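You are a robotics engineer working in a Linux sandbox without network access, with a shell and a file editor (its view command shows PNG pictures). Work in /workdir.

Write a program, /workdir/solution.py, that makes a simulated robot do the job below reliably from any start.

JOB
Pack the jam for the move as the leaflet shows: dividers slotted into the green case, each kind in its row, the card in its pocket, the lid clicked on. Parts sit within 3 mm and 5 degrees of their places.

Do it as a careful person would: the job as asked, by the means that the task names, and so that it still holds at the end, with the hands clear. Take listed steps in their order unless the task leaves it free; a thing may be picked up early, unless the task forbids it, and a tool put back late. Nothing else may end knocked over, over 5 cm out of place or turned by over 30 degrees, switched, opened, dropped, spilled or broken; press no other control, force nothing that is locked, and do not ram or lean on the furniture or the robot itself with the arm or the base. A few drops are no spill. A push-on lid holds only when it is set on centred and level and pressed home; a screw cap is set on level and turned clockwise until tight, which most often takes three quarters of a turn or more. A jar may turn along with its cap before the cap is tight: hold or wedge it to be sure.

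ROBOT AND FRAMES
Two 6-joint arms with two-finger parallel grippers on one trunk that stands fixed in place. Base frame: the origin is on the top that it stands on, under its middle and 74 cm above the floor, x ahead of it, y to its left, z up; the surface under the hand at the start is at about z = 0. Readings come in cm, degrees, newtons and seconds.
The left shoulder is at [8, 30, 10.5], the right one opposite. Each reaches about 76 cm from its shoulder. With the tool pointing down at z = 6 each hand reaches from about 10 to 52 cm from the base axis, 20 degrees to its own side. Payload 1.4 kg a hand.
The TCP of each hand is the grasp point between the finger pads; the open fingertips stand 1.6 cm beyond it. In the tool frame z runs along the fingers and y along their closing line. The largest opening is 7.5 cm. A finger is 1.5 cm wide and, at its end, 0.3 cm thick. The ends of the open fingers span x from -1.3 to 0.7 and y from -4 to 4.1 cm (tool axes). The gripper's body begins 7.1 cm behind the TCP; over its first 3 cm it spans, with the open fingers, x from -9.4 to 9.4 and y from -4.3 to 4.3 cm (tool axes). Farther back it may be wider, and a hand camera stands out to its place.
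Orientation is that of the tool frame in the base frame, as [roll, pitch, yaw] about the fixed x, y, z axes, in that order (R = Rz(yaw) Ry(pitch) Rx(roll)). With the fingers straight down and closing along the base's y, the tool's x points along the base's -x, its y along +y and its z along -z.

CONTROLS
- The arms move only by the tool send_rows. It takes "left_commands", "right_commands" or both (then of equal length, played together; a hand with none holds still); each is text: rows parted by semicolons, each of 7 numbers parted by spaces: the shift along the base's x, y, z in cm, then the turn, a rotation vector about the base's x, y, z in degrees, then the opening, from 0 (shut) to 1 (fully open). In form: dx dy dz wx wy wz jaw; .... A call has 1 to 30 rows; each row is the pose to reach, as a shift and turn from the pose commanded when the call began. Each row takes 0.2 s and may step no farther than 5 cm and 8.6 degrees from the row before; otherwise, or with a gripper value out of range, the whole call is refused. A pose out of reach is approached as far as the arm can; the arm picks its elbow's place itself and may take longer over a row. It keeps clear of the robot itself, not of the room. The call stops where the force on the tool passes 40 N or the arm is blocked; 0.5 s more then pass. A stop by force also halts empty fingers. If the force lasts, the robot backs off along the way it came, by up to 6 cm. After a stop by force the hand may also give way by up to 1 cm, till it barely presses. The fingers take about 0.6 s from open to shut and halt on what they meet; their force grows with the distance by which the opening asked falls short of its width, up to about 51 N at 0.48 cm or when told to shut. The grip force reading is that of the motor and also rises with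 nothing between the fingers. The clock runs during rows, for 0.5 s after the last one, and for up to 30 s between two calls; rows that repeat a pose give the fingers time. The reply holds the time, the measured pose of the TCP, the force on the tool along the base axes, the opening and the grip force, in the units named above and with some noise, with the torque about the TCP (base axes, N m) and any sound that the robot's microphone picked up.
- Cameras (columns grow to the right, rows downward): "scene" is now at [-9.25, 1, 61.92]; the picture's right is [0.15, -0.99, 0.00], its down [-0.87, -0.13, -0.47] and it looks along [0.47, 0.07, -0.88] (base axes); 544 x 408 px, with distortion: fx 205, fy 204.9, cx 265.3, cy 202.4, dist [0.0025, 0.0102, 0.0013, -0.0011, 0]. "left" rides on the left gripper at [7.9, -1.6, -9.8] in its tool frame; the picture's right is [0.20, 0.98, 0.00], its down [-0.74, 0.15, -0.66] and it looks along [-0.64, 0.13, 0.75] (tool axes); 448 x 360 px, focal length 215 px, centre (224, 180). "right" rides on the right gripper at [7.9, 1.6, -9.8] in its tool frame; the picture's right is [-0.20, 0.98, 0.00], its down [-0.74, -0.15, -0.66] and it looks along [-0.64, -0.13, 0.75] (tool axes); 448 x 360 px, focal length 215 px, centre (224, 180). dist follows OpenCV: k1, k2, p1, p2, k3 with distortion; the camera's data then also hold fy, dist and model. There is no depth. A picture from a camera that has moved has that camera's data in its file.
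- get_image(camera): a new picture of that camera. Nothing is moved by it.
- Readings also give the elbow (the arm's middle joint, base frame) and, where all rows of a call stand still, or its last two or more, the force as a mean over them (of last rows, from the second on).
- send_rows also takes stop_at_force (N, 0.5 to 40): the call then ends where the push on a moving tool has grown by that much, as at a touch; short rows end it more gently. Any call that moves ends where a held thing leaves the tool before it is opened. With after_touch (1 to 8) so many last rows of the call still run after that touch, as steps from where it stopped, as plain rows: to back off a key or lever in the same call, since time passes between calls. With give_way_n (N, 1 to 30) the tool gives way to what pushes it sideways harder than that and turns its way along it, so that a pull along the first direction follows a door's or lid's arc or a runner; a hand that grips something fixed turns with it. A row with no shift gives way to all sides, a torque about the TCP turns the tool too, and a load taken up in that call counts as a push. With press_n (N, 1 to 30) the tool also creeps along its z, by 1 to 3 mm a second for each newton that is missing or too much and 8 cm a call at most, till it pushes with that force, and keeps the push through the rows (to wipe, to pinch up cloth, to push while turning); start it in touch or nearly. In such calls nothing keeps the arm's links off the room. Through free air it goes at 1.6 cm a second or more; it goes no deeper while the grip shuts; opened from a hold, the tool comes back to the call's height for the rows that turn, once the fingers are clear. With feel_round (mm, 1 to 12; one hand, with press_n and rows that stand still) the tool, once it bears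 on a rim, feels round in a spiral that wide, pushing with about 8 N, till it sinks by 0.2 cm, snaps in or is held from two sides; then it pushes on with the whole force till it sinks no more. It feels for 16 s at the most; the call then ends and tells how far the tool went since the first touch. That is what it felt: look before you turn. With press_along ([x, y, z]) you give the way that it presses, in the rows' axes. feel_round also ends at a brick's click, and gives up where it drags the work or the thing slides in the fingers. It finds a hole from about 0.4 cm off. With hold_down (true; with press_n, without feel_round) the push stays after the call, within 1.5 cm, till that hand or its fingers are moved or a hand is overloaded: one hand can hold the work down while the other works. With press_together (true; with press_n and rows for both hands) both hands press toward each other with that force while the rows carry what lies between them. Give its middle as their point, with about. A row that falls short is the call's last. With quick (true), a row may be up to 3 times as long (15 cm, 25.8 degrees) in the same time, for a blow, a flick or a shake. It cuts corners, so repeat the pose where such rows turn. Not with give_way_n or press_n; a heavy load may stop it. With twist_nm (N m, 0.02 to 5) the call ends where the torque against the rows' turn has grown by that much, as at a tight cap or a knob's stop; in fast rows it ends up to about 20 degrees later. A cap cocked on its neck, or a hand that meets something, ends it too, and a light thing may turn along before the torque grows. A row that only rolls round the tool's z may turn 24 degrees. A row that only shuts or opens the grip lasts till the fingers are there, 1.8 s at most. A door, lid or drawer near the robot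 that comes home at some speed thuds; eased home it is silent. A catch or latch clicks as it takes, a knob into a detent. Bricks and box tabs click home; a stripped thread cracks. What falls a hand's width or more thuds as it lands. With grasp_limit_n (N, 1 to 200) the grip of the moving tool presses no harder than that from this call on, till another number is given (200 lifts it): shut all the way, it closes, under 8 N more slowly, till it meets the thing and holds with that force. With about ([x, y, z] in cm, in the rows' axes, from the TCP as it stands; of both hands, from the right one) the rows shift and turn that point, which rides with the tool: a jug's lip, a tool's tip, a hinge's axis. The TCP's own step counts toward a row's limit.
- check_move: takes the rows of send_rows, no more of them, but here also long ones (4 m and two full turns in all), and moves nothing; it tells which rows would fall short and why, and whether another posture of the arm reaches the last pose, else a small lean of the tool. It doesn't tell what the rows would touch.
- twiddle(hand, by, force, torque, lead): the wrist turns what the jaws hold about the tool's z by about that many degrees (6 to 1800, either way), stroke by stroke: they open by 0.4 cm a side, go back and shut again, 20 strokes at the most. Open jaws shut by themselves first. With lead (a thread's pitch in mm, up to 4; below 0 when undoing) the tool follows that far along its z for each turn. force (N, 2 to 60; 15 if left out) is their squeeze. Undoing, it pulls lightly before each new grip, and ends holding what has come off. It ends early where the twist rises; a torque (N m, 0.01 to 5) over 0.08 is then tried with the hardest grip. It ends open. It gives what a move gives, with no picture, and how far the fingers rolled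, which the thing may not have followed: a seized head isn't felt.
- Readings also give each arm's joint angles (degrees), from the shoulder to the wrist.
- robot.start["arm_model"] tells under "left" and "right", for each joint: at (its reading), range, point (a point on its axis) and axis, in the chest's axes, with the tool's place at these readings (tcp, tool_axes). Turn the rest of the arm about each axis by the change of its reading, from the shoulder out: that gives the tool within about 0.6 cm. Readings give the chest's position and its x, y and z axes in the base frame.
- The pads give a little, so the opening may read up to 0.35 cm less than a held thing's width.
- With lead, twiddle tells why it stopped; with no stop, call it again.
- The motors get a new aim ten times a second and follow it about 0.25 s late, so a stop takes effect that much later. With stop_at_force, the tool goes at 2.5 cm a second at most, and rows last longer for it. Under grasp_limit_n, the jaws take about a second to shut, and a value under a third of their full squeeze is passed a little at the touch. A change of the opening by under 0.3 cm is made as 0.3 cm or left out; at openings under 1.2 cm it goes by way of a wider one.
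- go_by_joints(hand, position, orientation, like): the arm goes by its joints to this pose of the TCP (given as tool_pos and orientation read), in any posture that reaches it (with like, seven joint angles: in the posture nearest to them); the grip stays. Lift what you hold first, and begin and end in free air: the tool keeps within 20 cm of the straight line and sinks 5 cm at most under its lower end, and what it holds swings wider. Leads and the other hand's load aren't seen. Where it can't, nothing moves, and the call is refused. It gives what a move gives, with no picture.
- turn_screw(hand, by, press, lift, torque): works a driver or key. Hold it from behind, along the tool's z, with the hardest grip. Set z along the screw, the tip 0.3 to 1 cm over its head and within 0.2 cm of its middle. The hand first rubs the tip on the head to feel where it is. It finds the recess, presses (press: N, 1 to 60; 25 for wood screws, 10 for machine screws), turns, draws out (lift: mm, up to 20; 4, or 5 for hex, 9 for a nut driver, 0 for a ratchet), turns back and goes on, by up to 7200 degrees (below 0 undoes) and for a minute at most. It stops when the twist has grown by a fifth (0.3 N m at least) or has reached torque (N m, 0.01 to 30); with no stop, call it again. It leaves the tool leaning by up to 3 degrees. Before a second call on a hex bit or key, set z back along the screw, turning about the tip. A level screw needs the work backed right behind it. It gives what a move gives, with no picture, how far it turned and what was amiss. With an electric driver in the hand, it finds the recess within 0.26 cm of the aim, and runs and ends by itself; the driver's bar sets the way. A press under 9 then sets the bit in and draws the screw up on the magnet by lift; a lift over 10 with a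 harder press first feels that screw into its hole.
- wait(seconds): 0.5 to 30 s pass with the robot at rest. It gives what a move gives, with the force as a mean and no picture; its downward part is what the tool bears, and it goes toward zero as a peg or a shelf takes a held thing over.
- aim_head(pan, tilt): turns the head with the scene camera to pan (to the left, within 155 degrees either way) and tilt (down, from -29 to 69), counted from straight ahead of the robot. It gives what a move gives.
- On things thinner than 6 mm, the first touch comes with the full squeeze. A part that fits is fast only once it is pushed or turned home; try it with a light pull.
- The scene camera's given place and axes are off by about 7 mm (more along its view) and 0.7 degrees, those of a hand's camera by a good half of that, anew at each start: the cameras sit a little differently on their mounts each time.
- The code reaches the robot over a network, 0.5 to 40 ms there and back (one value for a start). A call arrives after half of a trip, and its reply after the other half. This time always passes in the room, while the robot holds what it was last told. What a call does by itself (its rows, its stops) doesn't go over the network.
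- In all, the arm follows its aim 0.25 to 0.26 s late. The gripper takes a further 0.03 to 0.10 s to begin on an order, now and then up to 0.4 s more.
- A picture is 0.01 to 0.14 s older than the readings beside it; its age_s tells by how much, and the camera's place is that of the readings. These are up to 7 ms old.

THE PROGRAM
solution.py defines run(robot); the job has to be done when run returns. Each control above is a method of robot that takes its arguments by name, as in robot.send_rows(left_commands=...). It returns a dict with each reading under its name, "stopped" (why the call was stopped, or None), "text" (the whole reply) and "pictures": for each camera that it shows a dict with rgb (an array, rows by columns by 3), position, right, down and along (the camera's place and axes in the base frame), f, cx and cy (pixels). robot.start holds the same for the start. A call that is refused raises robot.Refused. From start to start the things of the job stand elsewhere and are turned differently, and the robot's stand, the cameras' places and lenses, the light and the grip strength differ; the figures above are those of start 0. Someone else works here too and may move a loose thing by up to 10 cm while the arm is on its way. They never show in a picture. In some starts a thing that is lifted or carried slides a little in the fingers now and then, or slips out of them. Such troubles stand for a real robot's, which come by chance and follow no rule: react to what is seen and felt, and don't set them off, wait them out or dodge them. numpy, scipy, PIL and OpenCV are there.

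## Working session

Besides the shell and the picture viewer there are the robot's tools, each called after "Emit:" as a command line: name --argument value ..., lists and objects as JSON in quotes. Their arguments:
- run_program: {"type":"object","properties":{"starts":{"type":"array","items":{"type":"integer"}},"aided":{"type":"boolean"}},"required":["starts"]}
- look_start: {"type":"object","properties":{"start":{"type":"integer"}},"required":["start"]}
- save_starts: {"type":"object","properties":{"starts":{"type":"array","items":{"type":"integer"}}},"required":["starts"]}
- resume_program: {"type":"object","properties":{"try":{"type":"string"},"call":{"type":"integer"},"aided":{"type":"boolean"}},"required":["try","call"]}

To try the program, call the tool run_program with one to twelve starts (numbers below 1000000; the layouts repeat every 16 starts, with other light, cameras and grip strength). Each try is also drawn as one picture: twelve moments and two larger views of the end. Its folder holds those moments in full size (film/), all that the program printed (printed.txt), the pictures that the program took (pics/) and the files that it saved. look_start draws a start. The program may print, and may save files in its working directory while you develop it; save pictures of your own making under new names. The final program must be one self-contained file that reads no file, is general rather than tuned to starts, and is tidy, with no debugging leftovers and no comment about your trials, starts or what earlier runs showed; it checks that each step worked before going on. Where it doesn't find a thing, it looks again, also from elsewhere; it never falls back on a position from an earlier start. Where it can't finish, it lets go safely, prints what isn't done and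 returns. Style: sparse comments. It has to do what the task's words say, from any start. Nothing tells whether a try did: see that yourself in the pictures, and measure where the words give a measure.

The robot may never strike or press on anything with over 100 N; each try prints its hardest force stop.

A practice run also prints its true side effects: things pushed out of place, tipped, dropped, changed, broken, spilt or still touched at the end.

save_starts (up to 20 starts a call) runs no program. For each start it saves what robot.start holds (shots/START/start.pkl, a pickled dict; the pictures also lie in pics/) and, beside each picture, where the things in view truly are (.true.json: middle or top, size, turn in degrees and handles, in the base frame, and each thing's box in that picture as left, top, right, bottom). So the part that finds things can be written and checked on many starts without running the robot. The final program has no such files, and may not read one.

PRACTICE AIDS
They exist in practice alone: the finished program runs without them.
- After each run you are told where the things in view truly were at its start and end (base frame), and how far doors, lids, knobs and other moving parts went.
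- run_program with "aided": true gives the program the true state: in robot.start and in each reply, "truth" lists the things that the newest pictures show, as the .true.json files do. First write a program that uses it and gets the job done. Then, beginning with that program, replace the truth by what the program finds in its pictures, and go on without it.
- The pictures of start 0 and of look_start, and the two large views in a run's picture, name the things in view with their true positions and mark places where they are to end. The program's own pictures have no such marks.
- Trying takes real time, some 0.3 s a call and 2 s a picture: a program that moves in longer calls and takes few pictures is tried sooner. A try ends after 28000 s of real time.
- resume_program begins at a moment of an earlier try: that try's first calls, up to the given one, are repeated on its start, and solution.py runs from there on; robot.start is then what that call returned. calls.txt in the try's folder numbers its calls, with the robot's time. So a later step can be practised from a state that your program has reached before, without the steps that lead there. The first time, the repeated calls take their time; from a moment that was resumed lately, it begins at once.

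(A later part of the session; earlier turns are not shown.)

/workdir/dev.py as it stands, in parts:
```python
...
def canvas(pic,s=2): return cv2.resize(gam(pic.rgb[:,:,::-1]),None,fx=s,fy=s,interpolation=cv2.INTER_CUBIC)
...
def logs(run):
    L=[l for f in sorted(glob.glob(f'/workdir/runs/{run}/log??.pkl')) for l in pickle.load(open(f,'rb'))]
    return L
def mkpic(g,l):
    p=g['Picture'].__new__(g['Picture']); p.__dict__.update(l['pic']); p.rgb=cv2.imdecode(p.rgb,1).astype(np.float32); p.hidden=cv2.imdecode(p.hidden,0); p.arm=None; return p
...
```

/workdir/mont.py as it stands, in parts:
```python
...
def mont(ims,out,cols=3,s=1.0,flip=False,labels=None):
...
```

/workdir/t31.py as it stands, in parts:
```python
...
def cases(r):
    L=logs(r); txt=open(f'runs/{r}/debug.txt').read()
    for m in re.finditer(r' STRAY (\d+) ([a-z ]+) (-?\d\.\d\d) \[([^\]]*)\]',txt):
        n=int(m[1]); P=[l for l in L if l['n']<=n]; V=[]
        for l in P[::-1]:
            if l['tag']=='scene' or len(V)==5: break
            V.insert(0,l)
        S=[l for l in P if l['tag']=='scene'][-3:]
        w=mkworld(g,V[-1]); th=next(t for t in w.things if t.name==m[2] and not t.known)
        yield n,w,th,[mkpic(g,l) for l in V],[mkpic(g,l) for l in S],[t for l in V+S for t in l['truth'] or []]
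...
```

Emit:
run_program --starts '[0,3,5,11,2,6]' --aided true

```text
start 0: the program ran to its end; ended at 1106 s after 669 calls; force stops 0; side effects: none; picture: runs/023_start0/film.png
truly, at the start (base frame, cm): jam case middle [27.1, 15.1, 2.6], turned -90.0 degrees; white divider middle [36.7, -4.5, 3.0], turned 155.0 degrees; blue divider middle [34.2, -9.9, 3.0], turned 155.0 degrees; white divider middle [35.4, -7.2, 3.0], turned 155.0 degrees; blue divider middle [32.9, -12.7, 3.0], turned 155.0 degrees; fragile card middle [31.6, -15.4, 4.2], turned 155.0 degrees; cherry jam jar middle [24.1, 32.4, 3.4], turned -98.0 degrees; cherry jam jar middle [43.3, 37.4, 3.4], turned 53.0 degrees; peach jam jar middle [34.2, 34.0, 3.4], turned -115.0 degrees; peach jam jar middle [14.2, 47.1, 3.4], turned -55.0 degrees; peach jam jar middle [34.7, 46.8, 3.4], turned -75.0 degrees; fig jam jar middle [0.3, 18.0, 3.4], turned -115.0 degrees; fig jam jar middle [25.7, 54.9, 3.4], turned 25.0 degrees; fig jam jar middle [10.9, 9.5, 3.4], turned -38.0 degrees; clear lid middle [27.7, -33.6, 2.8], turned -169.0 degrees; slotted block middle [34.2, -9.9, 1.1], turned -115.0 degrees
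truly, at the end (base frame, cm): jam case middle [27.1, 15.1, 2.6], turned -90.0 degrees; white divider middle [30.6, 15.1, 2.6], turned 90.0 degrees; blue divider middle [27.7, 12.1, 2.6], turned 0.0 degrees; white divider middle [24.7, 15.0, 2.6], turned 90.0 degrees; blue divider middle [27.6, 18.1, 2.6], turned 0.0 degrees; fragile card middle [17.3, 15.0, 3.8], turned 90.0 degrees; cherry jam jar middle [24.1, 32.4, 3.4], turned -98.0 degrees; cherry jam jar middle [23.8, 41.5, 3.4], turned 169.0 degrees; cherry jam jar middle [43.3, 37.4, 3.4], turned 53.0 degrees; peach jam jar middle [34.2, 34.0, 3.4], turned -115.0 degrees; peach jam jar middle [14.2, 47.1, 3.4], turned -55.0 degrees; peach jam jar middle [34.7, 46.8, 3.4], turned -75.0 degrees; fig jam jar middle [0.3, 18.0, 3.4], turned -115.0 degrees; fig jam jar middle [25.7, 54.9, 3.4], turned 25.0 degrees; fig jam jar middle [10.9, 9.5, 3.4], turned -38.0 degrees; clear lid middle [27.7, -33.6, 2.8], turned -169.0 degrees
n row 9 (left hand): the held thing left the tool; the comman
drop from [28.4   4.36 12.39]
DROP 320 left blue divider [30.06  5.79  0.  ] pad [34.58  0.3  14.  ]
TROUBLE 320 the blue divider slipped out of the fingers
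LOCATED 339 blue divider (array([35.8,  1.1,  0.1]), array([-0.,  1.,  0.]), False) | true [-0.21  0.3   0.12] tilt 90/90
RESCUE 3.8 left 2 [7.  0.  2.2] tilt 165
HANDOVER 353 0 [-73. -30. 125.  49.  -1.  91.] t=719
drop from [ 32.88 -12.81   7.88]
DROP 407 left blue divider [ 32.77 -12.66   0.  ] pad [ 31.65 -12.08  10.93]
TROUBLE 407 the blue divider FAKE fell
LOCATED 427 blue divider (array([ 33.3, -13.3,   3.1]), array([0., 0., 1.]), False) | true [ 0.32  0.36 -0.06] tilt 0/0
RESCUE 1.1 right 0 [-1.3  0.   3.3] tilt 180
SLID 443 blue divider [-0.05 -0.06 -0.93 -0.09 -0.2  -0.11]
HANDOVER 443 2 [ 51. -22. 119.  12.   1. -14.] t=908
HANDOVER 461 1 [-43. -39. 124.  20.   5. -44.] t=968
HANDOVER 478 1 [ 26.  -7.  99.  49. -11.  77.] t=1011
HANDOVER 495 2 [-73. -46. 151.   7.  -1. 101.] t=1056
HANDOVER 512 0 [ 76. -34. 149.  -6.  -1. -93.] t=1106
drop from [29.77 -3.72 11.26]
DROP 561 right card [29.81 -3.77  0.  ] pad [31.6  -3.16 17.23]
TROUBLE 561 the card FAKE fell
LOCATED 580 card (array([23.2, -7.9,  0.1]), array([0., 1., 0.]), False) | true [0.03 0.28 0.15] tilt 90/88
RESCUE 4.8 left 2 [0.  0.  2.4] tilt 178
HANDOVER 596 0 [ -39.  -27.  134.    3.    5. -101.] t=1261
FINAL  w5 b5 w11 b11 f14 cj952 cj1020 cj979 pj662 pj1374 pj735 fj2170 fj420 fj1091 c4890

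END t=1106/1393

start 3: the program ran to its end; ended at 574 s after 338 calls; force stops 0; side effects: none; picture: runs/023_start3/film.png
truly, at the start (base frame, cm): jam case middle [35.4, -3.4, 2.6], turned 89.0 degrees; white divider middle [39.4, -20.6, 3.0], turned 176.0 degrees; blue divider middle [39.1, -26.6, 3.0], turned 176.0 degrees; white divider middle [39.2, -23.6, 3.0], turned 176.0 degrees; blue divider middle [38.9, -29.6, 3.0], turned 176.0 degrees; fragile card middle [38.7, -32.6, 4.2], turned 176.0 degrees; cherry jam jar middle [25.6, 34.2, 3.4], turned 83.0 degrees; cherry jam jar middle [33.6, 11.9, 3.4], turned 15.0 degrees; cherry jam jar middle [38.1, 36.8, 3.4], turned -149.0 degrees; peach jam jar middle [28.5, 24.7, 3.4], turned 140.0 degrees; peach jam jar middle [54.7, 18.9, 3.4], turned -16.0 degrees; peach jam jar middle [51.0, 36.2, 3.4], turned -102.0 degrees; fig jam jar middle [43.4, 12.2, 3.4], turned 139.0 degrees; fig jam jar middle [17.4, -18.1, 3.4], turned 58.0 degrees; fig jam jar middle [5.8, 8.4, 3.4], turned 96.0 degrees; clear lid middle [34.4, -52.2, 2.8], turned 47.0 degrees
truly, at the end (base frame, cm): jam case middle [35.4, -3.3, 2.6], turned 89.0 degrees; white divider middle [31.8, -3.3, 2.6], turned 90.0 degrees; blue divider middle [35.6, -23.8, 3.0], turned -178.0 degrees; white divider middle [35.6, -20.9, 3.0], turned -178.0 degrees; blue divider middle [35.3, -28.5, 3.5], turned -178.0 degrees; fragile card middle [36.1, -30.3, 4.2], turned -178.0 degrees; cherry jam jar middle [25.6, 34.2, 3.4], turned 83.0 degrees; cherry jam jar middle [33.6, 11.9, 3.4], turned 15.0 degrees; cherry jam jar middle [38.1, 36.8, 3.4], turned -149.0 degrees; peach jam jar middle [28.5, 24.7, 3.4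], turned 140.0 degrees; peach jam jar middle [54.7, 18.9, 3.4], turned -16.0 degrees; peach jam jar middle [51.0, 36.2, 3.4], turned -102.0 degrees; fig jam jar middle [43.4, 12.2, 3.4], turned 139.0 degrees; fig jam jar middle [17.4, -18.1, 3.4], turned 58.0 degrees; fig jam jar middle [5.8, 8.4, 3.4], turned 96.0 degrees; clear lid middle [34.4, -52.3, 2.8], turned 47.0 degrees
 1.29  0.21] tilt 90/90
RESCUE 4.5 right 2 [7.  0.  2.2] tilt 178
HANDOVER 104 0 [ 38. -25. 120.   4.  -8.  37.] t=189
SLID 123 white divider [ 0.73  0.01 -0.12  0.08 -0.1   0.08]
drop from [ 39.44 -24.73   8.09]
DROP 155 right white divider [ 39.45 -24.74   0.  ] pad [ 38.17 -24.63  11.44]
TROUBLE 155 the white divider FAKE fell
LOCATED 186 white divider (array([ 25.6, -24.8,   1.7]), array([0.1, 0.9, 0.4]), False) | true [13.64  1.31  1.26] tilt 0/66
RESCUE 8.2 right 2 [-5.   0.   2.2] tilt 148
STOP 199 stopped in row 6 (right hand): the held thing left the tool; the comma
drop from [ 25.17 -27.18   9.33]
DROP 199 right white divider [ 25.29 -25.14   0.  ] pad [ 20.34 -25.1   10.77]
TROUBLE 199 the white divider slipped out of the fingers
LOCATED 228 white divider (array([ 29.7, -30.2,   1.2]), array([-0.,  1.,  0.]), False) | true [5.86 9.26 1.82] tilt 0/89
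RESCUE 4.1 right 2 [7.  0.  2.2] tilt 178
TROUBLE 242 the white divider is not where it was
LOCATED 273 white divider (array([ 29.6, -30.2,   0.8]), array([ 0. ,  1. , -0.1]), False) | true [5.96 9.35 2.23] tilt 0/97
RESCUE 5.2 right 2 [7.  0.  2.2] tilt 172
TROUBLE 286 the white divider is not where it was
LOCATED 317 white divider (array([ 29.8, -30.4,   0.9]), array([-0. ,  1. ,  0.1]), False) | true [5.82 9.47 2.11] tilt 0/83
RESCUE 3.9 right 2 [7.  0.  2.2] tilt 173
GIVE UP the white divider is not where it was
FINAL  w8 b1759/5 w1769 b2229/48 f2830/7 cj441 cj512 cj859 pj699 pj1954 pj1559 fj321 fj2319 fj3511 c4921

END t=574/639

start 5: the program ran to its end; ended at 550 s after 325 calls; force stops 0; side effects: none; picture: runs/023_start5/film.png
truly, at the start (base frame, cm): jam case middle [24.5, -16.1, 2.6], turned -72.0 degrees; white divider middle [31.9, -34.1, 3.0], turned 170.0 degrees; blue divider middle [30.9, -40.0, 3.0], turned 170.0 degrees; white divider middle [31.4, -37.0, 3.0], turned 170.0 degrees; blue divider middle [30.4, -42.9, 3.0], turned 170.0 degrees; cherry jam jar middle [38.6, 30.6, 3.4], turned 168.0 degrees; cherry jam jar middle [35.4, 9.0, 3.4], turned 51.0 degrees; cherry jam jar middle [48.1, 17.7, 3.4], turned -122.0 degrees; peach jam jar middle [9.0, 11.8, 3.4], turned 18.0 degrees; peach jam jar middle [32.9, 1.1, 3.4], turned -75.0 degrees; peach jam jar middle [34.3, 21.9, 3.4], turned 45.0 degrees; fig jam jar middle [44.4, -1.5, 3.4], turned 108.0 degrees; fig jam jar middle [44.7, -24.3, 3.4], turned 134.0 degrees; fig jam jar middle [44.8, -11.4, 3.4], turned 54.0 degrees; clear lid middle [34.8, -63.2, 2.8], turned 178.0 degrees; slotted block middle [30.9, -40.0, 1.1], turned -100.0 degrees
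truly, at the end (base frame, cm): jam case middle [34.7, -31.9, 2.6], turned -158.0 degrees; white divider middle [36.1, -35.1, 2.6], turned -158.0 degrees; blue divider middle [16.1, -12.1, 4.4], turned -123.0 degrees; white divider middle [33.7, -29.8, 2.6], turned 22.0 degrees; blue divider middle [21.3, -14.1, 3.0], turned -108.0 degrees; fragile card middle [25.2, -11.3, 4.2], turned -108.0 degrees; cherry jam jar middle [38.6, 30.6, 3.4], turned 168.0 degrees; cherry jam jar middle [35.4, 9.0, 3.4], turned 51.0 degrees; cherry jam jar middle [48.1, 17.7, 3.4], turned -122.0 degrees; peach jam jar middle [9.0, 11.8, 3.4], turned 18.0 degrees; peach jam jar middle [32.9, 1.1, 3.4], turned -75.0 degrees; peach jam jar middle [34.3, 21.9, 3.4], turned 45.0 degrees; fig jam jar middle [44.4, -1.5, 3.4], turned 108.0 degrees; fig jam jar middle [45.7, -23.6, 3.4], turned 130.0 degrees; fig jam jar middle [44.8, -11.4, 3.4], turned 54.0 degrees; clear lid middle [34.8, -63.2, 2.8], turned 178.0 degrees
HEARD 70 heard: thud [1.6, -0.2, 0.8] [-0.1, 1.1, 0.5]
drop from [ 32.9  -23.66  10.1 ]
DROP 72 right white divider [ 32.87 -23.67   0.  ] pad [ 32.07 -24.74  13.3 ]
TROUBLE 72 the white divider FAKE fell
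LOCATED 91 white divider (array([ 33.2, -26.3,   2.1]), array([-0.,  0.,  1.]), False) | true [-1.96 -0.55  0.08] tilt 0/0
RESCUE 0.9 right 0 [-1.3  0.   3.3] tilt 175
drop from [ 26.03 -18.11  10.15]
DROP 134 right white divider [ 25.96 -18.14   0.  ] pad [ 26.06 -19.46  13.4 ]
TROUBLE 134 the white divider FAKE fell
LOCATED 153 white divider (array([ 22.1, -20.3,   3.7]), array([0.3, 0.9, 0.2]), False) | true [-1.95 -0.05  0.37] tilt 70/77
RESCUE 4.1 right 2 [5.  0.  2.2] tilt 163
HANDOVER 167 0 [ 32. -19. 109.  31.  -0.  31.] t=302
SLID 186 white divider [ 0.08  0.08 -0.4   0.18  0.42  0.16]
drop from [ 27.75 -18.26   5.79]
DROP 228 right blue divider [ 27.75 -18.25   0.  ] pad [ 26.51 -18.66   9.06]
TROUBLE 228 the blue divider FAKE fell
LOCATED 247 blue divider (array([ 27.7, -18.1,   2.5]), array([ 0. , -0.1,  1. ]), False) | true [-1.69 -0.59  0.14] tilt 0/6
RESCUE 0.8 right 0 [-1.3  0.   3.3] tilt 174
TROUBLE 263 the case is not where it was
TROUBLE 288 the case is not found
TROUBLE 299 the case is not where it was
GIVE UP the case is not where it was
drop from [ 17.97 -12.01   1.89]
DROP 315 right blue divider [ 17.97 -12.02   0.  ] pad [ 17.28 -13.11   5.12]
FINAL  w12 b2688 w14 b2230/7 f1301/7 cj6304 cj4420 cj4749 pj5077 pj3189 pj5068 fj1944 fj233 fj995 c3106

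END t=550/846

start 11: the program ran to its end; ended at 1000 s after 599 calls; force stops 0; side effects: none; picture: runs/023_start11/film.png
truly, at the start (base frame, cm): jam case middle [33.3, -6.6, 2.6], turned -89.0 degrees; white divider middle [23.4, -24.2, 3.0], turned -151.0 degrees; blue divider middle [26.3, -29.4, 3.0], turned -151.0 degrees; white divider middle [24.8, -26.8, 3.0], turned -151.0 degrees; blue divider middle [27.7, -32.0, 3.0], turned -151.0 degrees; fragile card middle [29.2, -34.6, 4.2], turned -151.0 degrees; cherry jam jar middle [36.4, 12.1, 3.4], turned -40.0 degrees; cherry jam jar middle [14.9, 24.0, 3.4], turned -59.0 degrees; cherry jam jar middle [20.2, 11.1, 3.4], turned -88.0 degrees; peach jam jar middle [60.4, 21.9, 3.4], turned 152.0 degrees; peach jam jar middle [42.1, 37.3, 3.4], turned -63.0 degrees; peach jam jar middle [13.1, 14.8, 3.4], turned 89.0 degrees; fig jam jar middle [46.5, 18.2, 3.4], turned 43.0 degrees; fig jam jar middle [15.6, -12.4, 3.4], turned -104.0 degrees; fig jam jar middle [10.1, -3.3, 3.4], turned 77.0 degrees; clear lid middle [41.5, -52.1, 2.8], turned -19.0 degrees
truly, at the end (base frame, cm): jam case middle [33.7, -10.5, 2.6], turned -126.0 degrees; white divider middle [36.5, -12.6, 2.6], turned -126.0 degrees; blue divider middle [32.4, -13.3, 2.6], turned -36.0 degrees; white divider middle [31.8, -9.1, 2.6], turned -126.0 degrees; blue divider middle [35.8, -8.5, 2.6], turned 144.0 degrees; fragile card middle [25.9, -4.8, 3.8], turned 54.0 degrees; cherry jam jar middle [36.4, 12.1, 3.4], turned -40.0 degrees; cherry jam jar middle [14.9, 24.0, 3.4], turned -59.0 degrees; cherry jam jar middle [20.2, 11.1, 3.4], turned -88.0 degrees; peach jam jar middle [60.4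, 21.9, 3.4], turned 152.0 degrees; peach jam jar middle [42.1, 37.3, 3.4], turned -63.0 degrees; peach jam jar middle [13.1, 14.8, 3.4], turned 89.0 degrees; fig jam jar middle [46.5, 18.2, 3.4], turned 43.0 degrees; fig jam jar middle [15.6, -12.4, 3.4], turned -104.0 degrees; fig jam jar middle [10.1, -3.3, 3.4], turned 77.0 degrees; clear lid middle [41.5, -52.1, 2.8], turned -19.0 degrees
1.33 0.07 3.83 0.05]
drop from [34.19 -8.6   9.29]
DROP 243 right blue divider [34.18 -8.62  0.  ] pad [32.87 -8.66 12.45]
TROUBLE 243 the blue divider FAKE fell
LOCATED 274 blue divider (array([ 37.3, -20.1,   0. ]), array([0., 1., 0.]), False) | true [-0.17 -0.63  0.19] tilt 90/89
RESCUE 3.7 right 2 [-7.   0.   2.2] tilt 165
HANDOVER 287 0 [ 74. -36. 149.  -2.  -0. -98.] t=572
drop from [33.99 -3.07  5.94]
DROP 345 right blue divider [34.   -3.08  0.  ] pad [32.73 -3.12  9.14]
TROUBLE 345 the blue divider FAKE fell
LOCATED 365 blue divider (array([34. , -3.3,  2.4]), array([0. , 0.2, 1. ]), False) | true [-0.23 -0.32  0.15] tilt 0/9
RESCUE 0.8 left 0 [-1.3  0.   3.3] tilt 171
SLID 383 blue divider [ 0.23  0.05 -1.34 -0.07 -3.99  0.11]
HANDOVER 383 1 [-62. -38. 149. -23.   1.  42.] t=791
HANDOVER 403 0 [ 68. -35. 126.  13.  -3. -56.] t=871
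TROUBLE 424 the case is not where it was
HANDOVER 433 2 [-51. -20. 114.  21.   2.  12.] t=961
HANDOVER 451 0 [ 48. -37. 120.  21.  -0.  29.] t=1027
SLID 471 blue divider [ 0.07  0.04 -0.89  0.01  0.09  0.03]
drop from [ 32.   -18.78  10.34]
DROP 507 right card [ 31.76 -18.9    0.  ] pad [ 33.02 -17.66  16.47]
TROUBLE 507 the card FAKE fell
LOCATED 538 card (array([ 36.2, -29.6,   0.8]), array([-0.3,  1. , -0. ]), False) | true [-0.32 -0.42  0.61] tilt 94/91
RESCUE 6.5 right 2 [0.  0.  2.4] tilt 159
HANDOVER 552 0 [ 62. -36. 134.  11.   0. -73.] t=1217
FINAL  w7 b8 w2 b12 f5 cj1774 cj4200 cj3021 pj209 pj2203 pj3223 fj178 fj824 fj1816 c4212

END t=1000/1306

start 2: the program ran to its end; ended at 351 s after 210 calls; force stops 0; side effects: none; picture: runs/023_start2/film.png
truly, at the start (base frame, cm): jam case middle [37.5, -16.7, 2.6], turned 13.0 degrees; white divider middle [34.5, -33.7, 3.0], turned -166.0 degrees; blue divider middle [36.0, -39.5, 3.0], turned -166.0 degrees; white divider middle [35.3, -36.6, 3.0], turned -166.0 degrees; blue divider middle [36.8, -42.4, 3.0], turned -166.0 degrees; fragile card middle [37.5, -45.3, 4.2], turned -166.0 degrees; cherry jam jar middle [21.6, 24.3, 3.4], turned 51.0 degrees; cherry jam jar middle [18.8, -10.5, 3.4], turned -86.0 degrees; cherry jam jar middle [35.5, 7.9, 3.4], turned -13.0 degrees; peach jam jar middle [8.7, 5.9, 3.4], turned 17.0 degrees; peach jam jar middle [59.4, 9.5, 3.4], turned -24.0 degrees; peach jam jar middle [18.1, 0.9, 3.4], turned -10.0 degrees; fig jam jar middle [37.1, -0.2, 3.4], turned -88.0 degrees; fig jam jar middle [30.7, 31.1, 3.4], turned 121.0 degrees; fig jam jar middle [38.9, 17.2, 3.4], turned 42.0 degrees; clear lid middle [33.6, -62.6, 2.8], turned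 9.0 degrees
truly, at the end (base frame, cm): jam case middle [37.6, -16.7, 2.6], turned 13.0 degrees; white divider middle [35.0, -30.0, 0.2], turned -171.0 degrees; blue divider middle [36.3, -39.9, 3.0], turned -170.0 degrees; white divider middle [35.8, -37.2, 3.0], turned -170.0 degrees; blue divider middle [36.8, -42.9, 3.0], turned -170.0 degrees; fragile card middle [37.3, -45.8, 4.2], turned -171.0 degrees; cherry jam jar middle [21.6, 24.3, 3.4], turned 51.0 degrees; cherry jam jar middle [18.8, -10.5, 3.4], turned -86.0 degrees; cherry jam jar middle [35.5, 7.9, 3.4], turned -13.0 degrees; peach jam jar middle [8.7, 5.9, 3.4], turned 17.0 degrees; peach jam jar middle [59.4, 9.5, 3.4], turned -24.0 degrees; peach jam jar middle [18.1, 0.9, 3.4], turned -10.0 degrees; fig jam jar middle [37.1, -0.2, 3.4], turned -88.0 degrees; fig jam jar middle [30.7, 31.1, 3.4], turned 121.0 degrees; fig jam jar middle [38.9, 17.2, 3.4], turned 42.0 degrees; clear lid middle [33.6, -62.6, 2.8], turned 9.0 degrees
HEARD 69 heard: thud [-0.6, -0.3, -0.6] [-0.9, -0.1, 0.1]
drop from [ 37.15 -27.32  10.11]
DROP 71 right white divider [ 37.14 -27.32   0.  ] pad [ 35.86 -27.63  13.3 ]
TROUBLE 71 the white divider FAKE fell
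LOCATED 89 white divider (array([ 35.4, -35.1,   3.8]), array([0.1, 0.9, 0.5]), False) | true [-0.06 -1.49 -0.84] tilt 0/63
RESCUE 3.7 right 2 [-7.   0.   2.2] tilt 124
TROUBLE 103 the white divider is not where it was
LOCATED 123 white divider (array([ 36.2, -36.6,   3.9]), array([-0. ,  1. ,  0.2]), False) | true [-0.31 -1.48 -0.87] tilt 0/80
RESCUE 4.0 right 2 [7.  0.  2.2] tilt 161
TROUBLE 138 the white divider is not where it was
LOCATED 157 white divider (array([ 35.4, -30. ,   0.1]), array([-0., -1.,  0.]), False) | true [-0.39  0.04  0.14] tilt 90/89
RESCUE 5.7 right 2 [7.  0.  2.2] tilt 163
TROUBLE 170 the white divider is not where it was
LOCATED 189 white divider (array([ 35.3, -30.1,   0.3]), array([0.1, 1. , 0.1]), False) | true [-0.35  0.12 -0.07] tilt 90/84
RESCUE 5.8 right 2 [7.  0.  2.2] tilt 161
GIVE UP the white divider is not where it was
FINAL  w1170/90 b2319 w1836/6 b2622 f1981 cj3705 cj387 cj1811 pj2793 pj2017 pj2111 fj2166 fj5346 fj3815 c4685

END t=351/406

start 6: the program ran to its end; ended at 260 s after 149 calls; force stops 0; side effects: none; picture: runs/023_start6/film.png
truly, at the start (base frame, cm): jam case middle [21.6, 2.7, 2.6], turned -1.0 degrees; white divider middle [31.2, -12.9, 3.0], turned 158.0 degrees; blue divider middle [28.9, -18.4, 3.0], turned 158.0 degrees; white divider middle [30.0, -15.6, 3.0], turned 158.0 degrees; blue divider middle [27.7, -21.2, 3.0], turned 158.0 degrees; fragile card middle [26.6, -24.0, 4.2], turned 158.0 degrees; cherry jam jar middle [53.7, 48.6, 3.4], turned 113.0 degrees; cherry jam jar middle [30.9, 23.9, 3.4], turned 53.0 degrees; cherry jam jar middle [37.6, -2.5, 3.4], turned 7.0 degrees; peach jam jar middle [16.1, 47.3, 3.4], turned 14.0 degrees; peach jam jar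 middle [35.8, 11.4, 3.4], turned -11.0 degrees; peach jam jar middle [24.5, 47.5, 3.4], turned -55.0 degrees; fig jam jar middle [45.8, 14.1, 3.4], turned -169.0 degrees; fig jam jar middle [16.1, 23.0, 3.4], turned -130.0 degrees; fig jam jar middle [42.3, 34.7, 3.4], turned 3.0 degrees; clear lid middle [39.6, -44.9, 2.8], turned 150.0 degrees
truly, at the end (base frame, cm): jam case middle [21.6, 2.7, 2.6], turned -1.0 degrees; white divider middle [21.6, 6.3, 2.6], turned 179.0 degrees; blue divider middle [28.9, -18.4, 3.0], turned 158.0 degrees; white divider middle [30.0, -15.6, 3.0], turned 158.0 degrees; blue divider middle [27.7, -21.2, 3.0], turned 158.0 degrees; fragile card middle [26.6, -24.0, 4.2], turned 158.0 degrees; cherry jam jar middle [53.7, 48.6, 3.4], turned 113.0 degrees; cherry jam jar middle [30.9, 23.9, 3.4], turned 53.0 degrees; cherry jam jar middle [37.6, -2.5, 3.4], turned 7.0 degrees; peach jam jar middle [16.1, 47.3, 3.4], turned 14.0 degrees; peach jam jar middle [35.8, 11.4, 3.4], turned -11.0 degrees; peach jam jar middle [24.5, 47.5, 3.4], turned -55.0 degrees; fig jam jar middle [45.8, 14.1, 3.4], turned -169.0 degrees; fig jam jar middle [16.1, 23.0, 3.4], turned -130.0 degrees; fig jam jar middle [42.3, 34.7, 3.4], turned 3.0 degrees; clear lid middle [39.6, -44.9, 2.8], turned 150.0 degrees
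drop from [20.36  6.89  6.03]
DROP 75 right white divider [20.37  6.88  0.  ] pad [19.07  6.85  9.26]
TROUBLE 75 the white divider FAKE fell
LOCATED 104 white divider (array([ 1.2, 27.6,  4.2]), array([-0.2, -0.1,  1. ]), False) | true [ 20.37 -21.33  -1.56] tilt 0/13
RESCUE inf left 0 [-1.3  0.   3.3] tilt 152
TROUBLE 104 no hand can get at the white divider
LOCATED 113 white divider (array([ 2.1, 24.9,  9.4]), array([0.7, 0.7, 0.2]), False) | true [ 19.5  -18.63  -6.84] tilt 0/78
RESCUE inf left 0 [-1.3  0.   3.3] tilt 113
TROUBLE 113 no hand can get at the white divider
LOCATED 119 white divider (array([ 1.9, 24.7, 10.7]), array([ 0.7, -0.7, -0.1]), False) | true [ 19.65 -18.4   -8.12] tilt 0/98
RESCUE 5.1 left 2 [-7.   0.   2.2] tilt 172
TROUBLE 134 the white divider is not where it was
LOCATED 143 white divider (array([ 1.8, 23.7, 10.3]), array([ 0.8, -0.5, -0.3]), False) | true [ 19.78 -17.43  -7.66] tilt 0/107
RESCUE inf left 0 [-1.3  0.   3.3] tilt 86
GIVE UP no hand can get at the white divider
FINAL  w8 b2208 w1805 b2465 f1777 cj4000 cj1514 cj1154 pj4390 pj865 pj4430 fj1713 fj2550 fj3774 c5164

END t=260/289
```

```bash
cd /workdir && for f in runs/0{0,1}*/debug.txt runs/020*/debug.txt; do grep -q "^DROP" $f && { echo "== $f"; grep -B7 "^DROP" $f | grep -E "^(DROP|drop|STOP| PUT| GRASP|HEARD|PLAN)|settle" | cut -c1-130 | tail -12; }; done 2>/dev/null | head -120
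```

```text
== runs/018_start6/debug.txt
 PUT 532 width 1.54
STOP 537 stopped in row 17 (right hand): the held thing left the tool; the commanded pose is now the measured one
drop from [ 35.96 -29.59  11.4 ]
DROP 537 right lid [ 35.98 -29.63   0.  ] pad [ 36.04 -29.66  15.9 ]
== runs/019_start10/debug.txt
  settle 0.13 lift 0.01 [0. 0. 0.]
  settle 0.04 lift -1.52 [0. 0. 0.]
STOP 531 stopped in row 7 (right hand): the held thing left the tool; the comma
drop from [ 45.19 -41.86   8.56]
DROP 531 right lid [ 45.15 -41.84   0.  ] pad [ 45.15 -41.81  13.1 ]
== runs/019_start13/debug.txt
  settle 0.18 lift 0.23 [0. 0. 0.]
  settle 0.14 lift -0.91 [0. 0. 0.]
STOP 311 stopped in row 5 (left hand): the held thing left the tool; the comman
drop from [36.13 17.19  6.33]
DROP 311 left peach jar [36.11 17.2   0.  ] pad [36.22 17.17 12.61]
== runs/020_start11/debug.txt
  settle 0.13 lift 0.86 [0. 0. 0.]
  settle 0.05 lift -0.73 [0. 0. 0.]
 PUT 99 width 0.2
STOP 100 stopped in row 15 (right hand): the held thing left the tool; the comm
drop from [30.95 -6.06  8.05]
DROP 100 right white divider [30.96 -6.06  0.  ] pad [31.02 -7.44 11.27]
== runs/020_start7/debug.txt
  settle 0.05 lift 0.10 [-0.    0.09  0.02]
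 PUT 450 width 0.23
  settle 1.51 lift -7.57 [ 0.3   0.14 -0.3 ]
drop from [ 16.55 -12.2    1.15]
DROP 456 right white divider [ 16.69 -12.19   0.  ] pad [ 15.97 -13.54   4.63]
== runs/020_start9/debug.txt
  settle 0.03 lift -0.05 [ 0.01 -0.04 -0.02]
  settle 0.02 lift -0.05 [ 0.01 -0.04 -0.02]
 PUT 476 width 0.2
drop from [15.04  9.06  1.68]
DROP 479 left white divider [15.03  9.08  0.  ] pad [14.32 10.3   4.9 ]
```

```bash
cd /workdir && grep -h "left the tool" runs/*/calls.txt | head -3 | cut -c1-300; for f in runs/*/debug.txt; do n=$(grep -c "left the tool" $f); [ $n -gt 0 ] && echo $f $n; done; grep -l "left the tool" runs/*/printed.txt; grep -h "^SLID" runs/01*/debug.txt | head -20; tail -5 runs/019_start13/calls.txt | cut -c1-200
```

```text
runs/015_start1/debug.txt 1
runs/015_start5/debug.txt 1
runs/015_start6/debug.txt 1
runs/018_start6/debug.txt 1
runs/019_start10/debug.txt 1
runs/019_start13/debug.txt 1
runs/020_start11/debug.txt 1
runs/023_start0/debug.txt 2
runs/023_start3/debug.txt 1
runs/015_start1/printed.txt
runs/015_start5/printed.txt
runs/018_start6/printed.txt
runs/019_start10/printed.txt
runs/019_start13/printed.txt
runs/020_start11/printed.txt
runs/023_start0/printed.txt
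runs/023_start3/printed.txt
557 712.9 s get_image
558 715.1 s aim_head
559 715.1 s get_image
560 716.8 s aim_head
561 716.8 s get_image
```

```bash
cd /workdir && for r in 015_start1 015_start5 015_start6; do echo == $r; grep -B6 -A3 "left the tool" runs/$r/debug.txt | cut -c1-150; done; for x in 018_start6:537 019_start10:531 019_start13:311 020_start11:100; do r=${x%:*}; n=${x#*:}; echo == $r; awk -v n=$n '$1>=n-8 && $1<=n' runs/$r/calls.txt | cut -c1-60 | tr '\n' '|'; echo; done
```

```text
== 015_start1
  342 see cherry jar [-0.08 -0.06 -0.13 -0.23  0.38  0.  ] [-0.01  0.11 -0.  ] 0.87/54
  342 see fig jar [ 0.01  0.01  0.02  0.12 -0.22 -0.01] [-0.12  0.12 -0.  ] 0.97/64
  344 see cherry jar [-0.04 -0.02 -0.06 -0.03  0.21 -0.  ] [-0.03 -0.01  0.  ] 0.84/54
  settle 0.16 lift -0.60 [0. 0. 0.]
  346 see cherry jar [-0.02  0.   -0.01  0.04  0.06  0.01] [ 0.06 -0.03  0.  ] 0.88/58
  settle 0.10 lift -1.02 [0. 0. 0.]
STOP 348 stopped in row 4 (right hand): the held thing left the tool; the commanded pose is now the measured one
  349 refit cherry jar [ 0.03 -0.    0.02  0.    0.01 -0.  ] 0.11/5 z 3.01 | true [  4.9 -18.3   3.4] err [-0.03 -0.41 -3.01] yaw 0.0 tilt 0.0/0.2
TROUBLE the cherry jar is not seen in the hand
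 CKPT 349
== 015_start5
PLAN 1.1 right peach jar (np.int64(5), np.int64(5)) t=404/540
  320 see peach jar [-0.02 -0.01 -0.1  -0.41  0.13  0.02] [ 0.32 -0.74  0.  ] 0.95/59
  322 see peach jar [ 0.01 -0.02 -0.11 -0.47  0.01 -0.01] [-0.06 -0.05 -0.  ] 0.94/61
  settle 0.19 lift 0.01 [0. 0. 0.]
  324 see peach jar [-0.01 -0.02 -0.08 -0.37  0.1   0.02] [ 0.01 -0.03 -0.  ] 0.89/59
  settle 0.08 lift 0.33 [ 0.09 -0.    0.13]
STOP 328 stopped in row 4 (right hand): the held thing left the tool; the commanded pose is now the measured one
  329 refit peach jar [ 0.05 -0.    0.04  0.    0.   -0.  ] 0.20/8 z 3.39 | true [-31.01  -6.72   3.4 ] err [ 0.24  0.29 -3.39] yaw 0.0 tilt 0.0/0.2
TROUBLE the peach jar is not seen in the hand
 CKPT 329
== 015_start6
  392 see fig jar [ 0.03  0.    0.04 -0.04 -0.24  0.02] [-0.16  0.   -0.  ] 0.73/46
  394 see fig jar [-0.01  0.    0.02 -0.01 -0.    0.  ] [ 0.02 -0.    0.  ] 0.77/49
  settle 0.20 lift 0.52 [0. 0. 0.]
  396 see fig jar [ 0.01 -0.    0.06 -0.05 -0.17  0.01] [-0.03  0.02 -0.  ] 0.80/53
  settle 0.15 lift -0.64 [0. 0. 0.]
  399 refit fig jar [ 0.04  0.    0.06  0.   -0.07  0.  ] 0.65/28 z 2.78 | true [24.   11.32  6.3 ] err [0.12 0.23 0.12] yaw 0.0 tilt 0.0/0.2
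STOP 400 stopped in row 5 (left hand): the held thing left the tool; the commanded pose is now the measured one
 PUT 400 width 0.0
  402 see case [ 0.02 -0.   -0.    0.01 -0.1   0.03] [-0.01 -0.01 -0.04] 0.98/49
  402 refit fig jar [-0.01  0.   -0.01  0.   -0.   -0.  ] 0.02/1 z 8.27 | true [-5.7 -6.1  3.8] err [-11.48   0.09  -7.87] yaw 0.0 tilt 0.0/0.4
== 018_start6
529 664.8 s aim_head|530 664.8 s get_image|531 666.4 s aim_head|532 666.4 s get_image|533 675.5 s send_rows|534 679.9 s send_rows|535 679.9 s get_image|536 681.1 s send_rows|537 684.9 s send_rows|
== 019_start10
523 657.4 s send_rows|524 657.4 s get_image|525 658.9 s send_rows|526 658.9 s get_image|527 660.6 s send_rows|528 662.2 s send_rows|529 662.2 s get_image|530 663.5 s send_rows|531 665.5 s send_rows|
== 019_start13
303 390.9 s send_rows|304 393.1 s send_rows|305 393.1 s get_image|306 394.4 s send_rows|307 394.4 s get_image|308 396.0 s send_rows|309 396.0 s get_image|310 397.7 s send_rows|311 399.4 s send_rows|
== 020_start11
92 133.6 s send_rows|93 133.6 s get_image|94 135.1 s send_rows|95 136.7 s send_rows|96 136.7 s get_image|97 137.9 s send_rows|98 139.6 s send_rows|99 139.6 s get_image|100 143.3 s send_rows|
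```

```bash
cd /workdir && grep -h STRAY runs/023_start{2,3,6}/debug.txt | cut -c1-110 | head -24; python - <<'E'
from t31 import *
ims=[];lab=[]
for r,k in (('023_start2',89),('023_start3',None),('023_start6',None)):
    C=list(cases(r))
    if k: c=[x for x in C if x[0]==k][0]
    elif r[-1]=='3': c=[x for x in C if x[0]>160][0]
    else: c=C[0]
    n,w,th,V,S,tr=c
    for p in V[:5]:
        im=canvas(p,.85); ims.append(im[:250]); lab.append(f'{r[9:]} {n}')
mont(ims,'v/a.png',5,1,labels=lab)
E
```

```text
 STRAY 89 white divider 0.44 [ 35.34 -34.93   3.69] [-0.1   0.88 -0.46] t=172
 STRAY 123 white divider 0.57 [ 36.26 -36.54   4.14] [-0.03  0.99  0.13] t=235
 STRAY 157 white divider 0.79 [ 35.3  -30.06   0.46] [-0.05 -1.    0.  ] t=305
 STRAY 189 white divider 0.75 [ 35.13 -29.79   0.63] [-0.04  0.99 -0.13] t=368
 STRAY 91 white divider 0.58 [ 38.85 -16.91   0.89] [ 0.07  1.   -0.01] t=166
 STRAY 174 white divider 0.36 [ 50.66 -25.99   7.68] [-0.72 -0.69  0.1 ] t=329
 STRAY 186 white divider 0.38 [ 25.56 -24.81   1.74] [0.09 0.91 0.41] t=356
 STRAY 216 white divider 0.39 [ 32.94 -15.85   2.89] [-0.21  0.98  0.  ] t=427
 STRAY 228 white divider 0.37 [ 29.74 -30.16   1.18] [ 0.03  1.   -0.03] t=452
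 STRAY 261 white divider 0.35 [ 32.21 -15.89   4.01] [ 0.08  0.88 -0.47] t=509
 STRAY 273 white divider 0.38 [ 29.64 -30.25   0.77] [-0.04  0.99  0.13] t=533
 STRAY 305 white divider 0.36 [ 33.06 -15.71   3.49] [-0.18  0.98 -0.03] t=586
 STRAY 317 white divider 0.40 [ 29.78 -30.37   0.89] [-0.    0.99  0.12] t=609
 STRAY 95 white divider 0.36 [-6.95 21.83  1.05] [ 0.   -0.91  0.41] t=173
 STRAY 104 white divider 0.36 [ 1.23 27.63  4.16] [-0.22 -0.06  0.97] t=194
 STRAY 113 white divider 0.70 [ 2.1  24.93  9.44] [0.72 0.66 0.21] t=218
 STRAY 119 white divider 0.67 [ 1.95 24.7  10.72] [ 0.69 -0.71 -0.14] t=234
 STRAY 143 white divider 0.69 [ 1.82 23.73 10.26] [ 0.82 -0.49 -0.3 ] t=278Traceback (most recent call last):
  File "<stdin>", line 4, in <module>
  File "/workdir/t31.py", line 13, in cases
    w=mkworld(g,V[-1]); th=next(t for t in w.things if t.name==m[2] and not t.known)
                ~^^^^
IndexError: list index out of range
```

View /workdir/v/a.png

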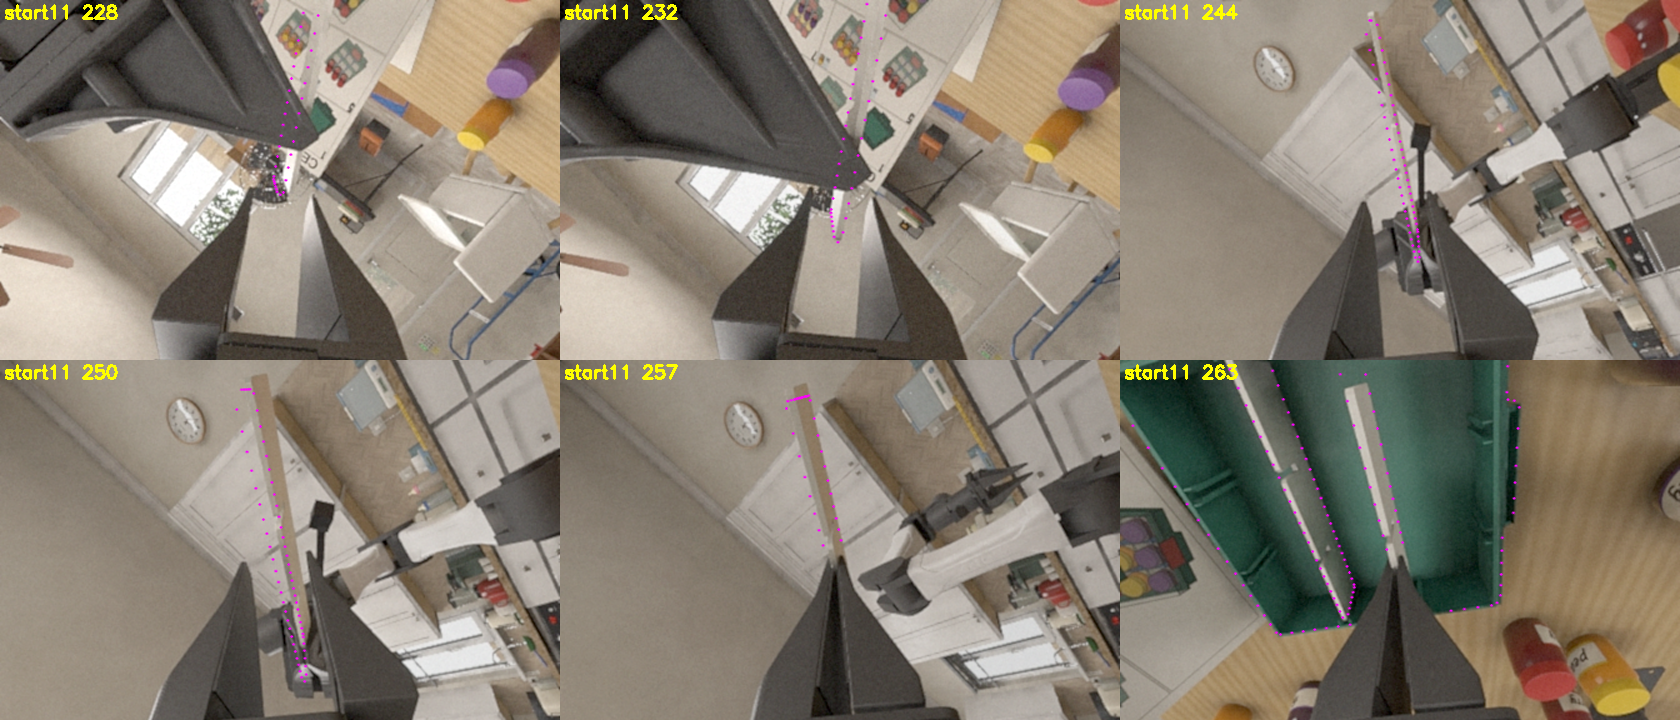

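```bash
cd /workdir && sed -i "s/        S=\[l for l in P if l\['tag'\]=='scene'\]\[-3:\]/        if not V: continue\n&/" t31.py && python - <<'E'
from t31 import *
ims=[];lab=[]
for r,k in (('023_start2',89),('023_start3',174),('023_start6',95)):
    L=logs(r); P=[l for l in L if l['n']<=k]; i=max(i for i,l in enumerate(P) if l['tag']=='scene')
    for l in P[i+1:][:5]:
        im=canvas(mkpic(g,l),.85); ims.append(im[:250]); lab.append(f'{r[9:]} {l["n"]}')
    print(r,[(l['n'],l['tag']) for l in P[-12:]])
mont(ims,'v/a.png',5,1,labels=lab)
E
```

```text
023_start2 [(61, 'right'), (63, 'right'), (65, 'right'), (68, 'right'), (74, 'scene'), (76, 'scene'), (78, 'scene'), (81, 'right'), (83, 'right'), (85, 'right'), (87, 'right'), (89, 'right')]
023_start3 [(142, 'left'), (147, 'right'), (149, 'right'), (151, 'right'), (159, 'scene'), (161, 'scene'), (163, 'scene'), (166, 'right'), (168, 'right'), (170, 'right'), (172, 'right'), (174, 'right')]
023_start6 [(65, 'right'), (67, 'right'), (70, 'right'), (72, 'right'), (80, 'scene'), (82, 'scene'), (84, 'scene'), (87, 'left'), (89, 'left'), (91, 'left'), (93, 'left'), (95, 'left')]
```

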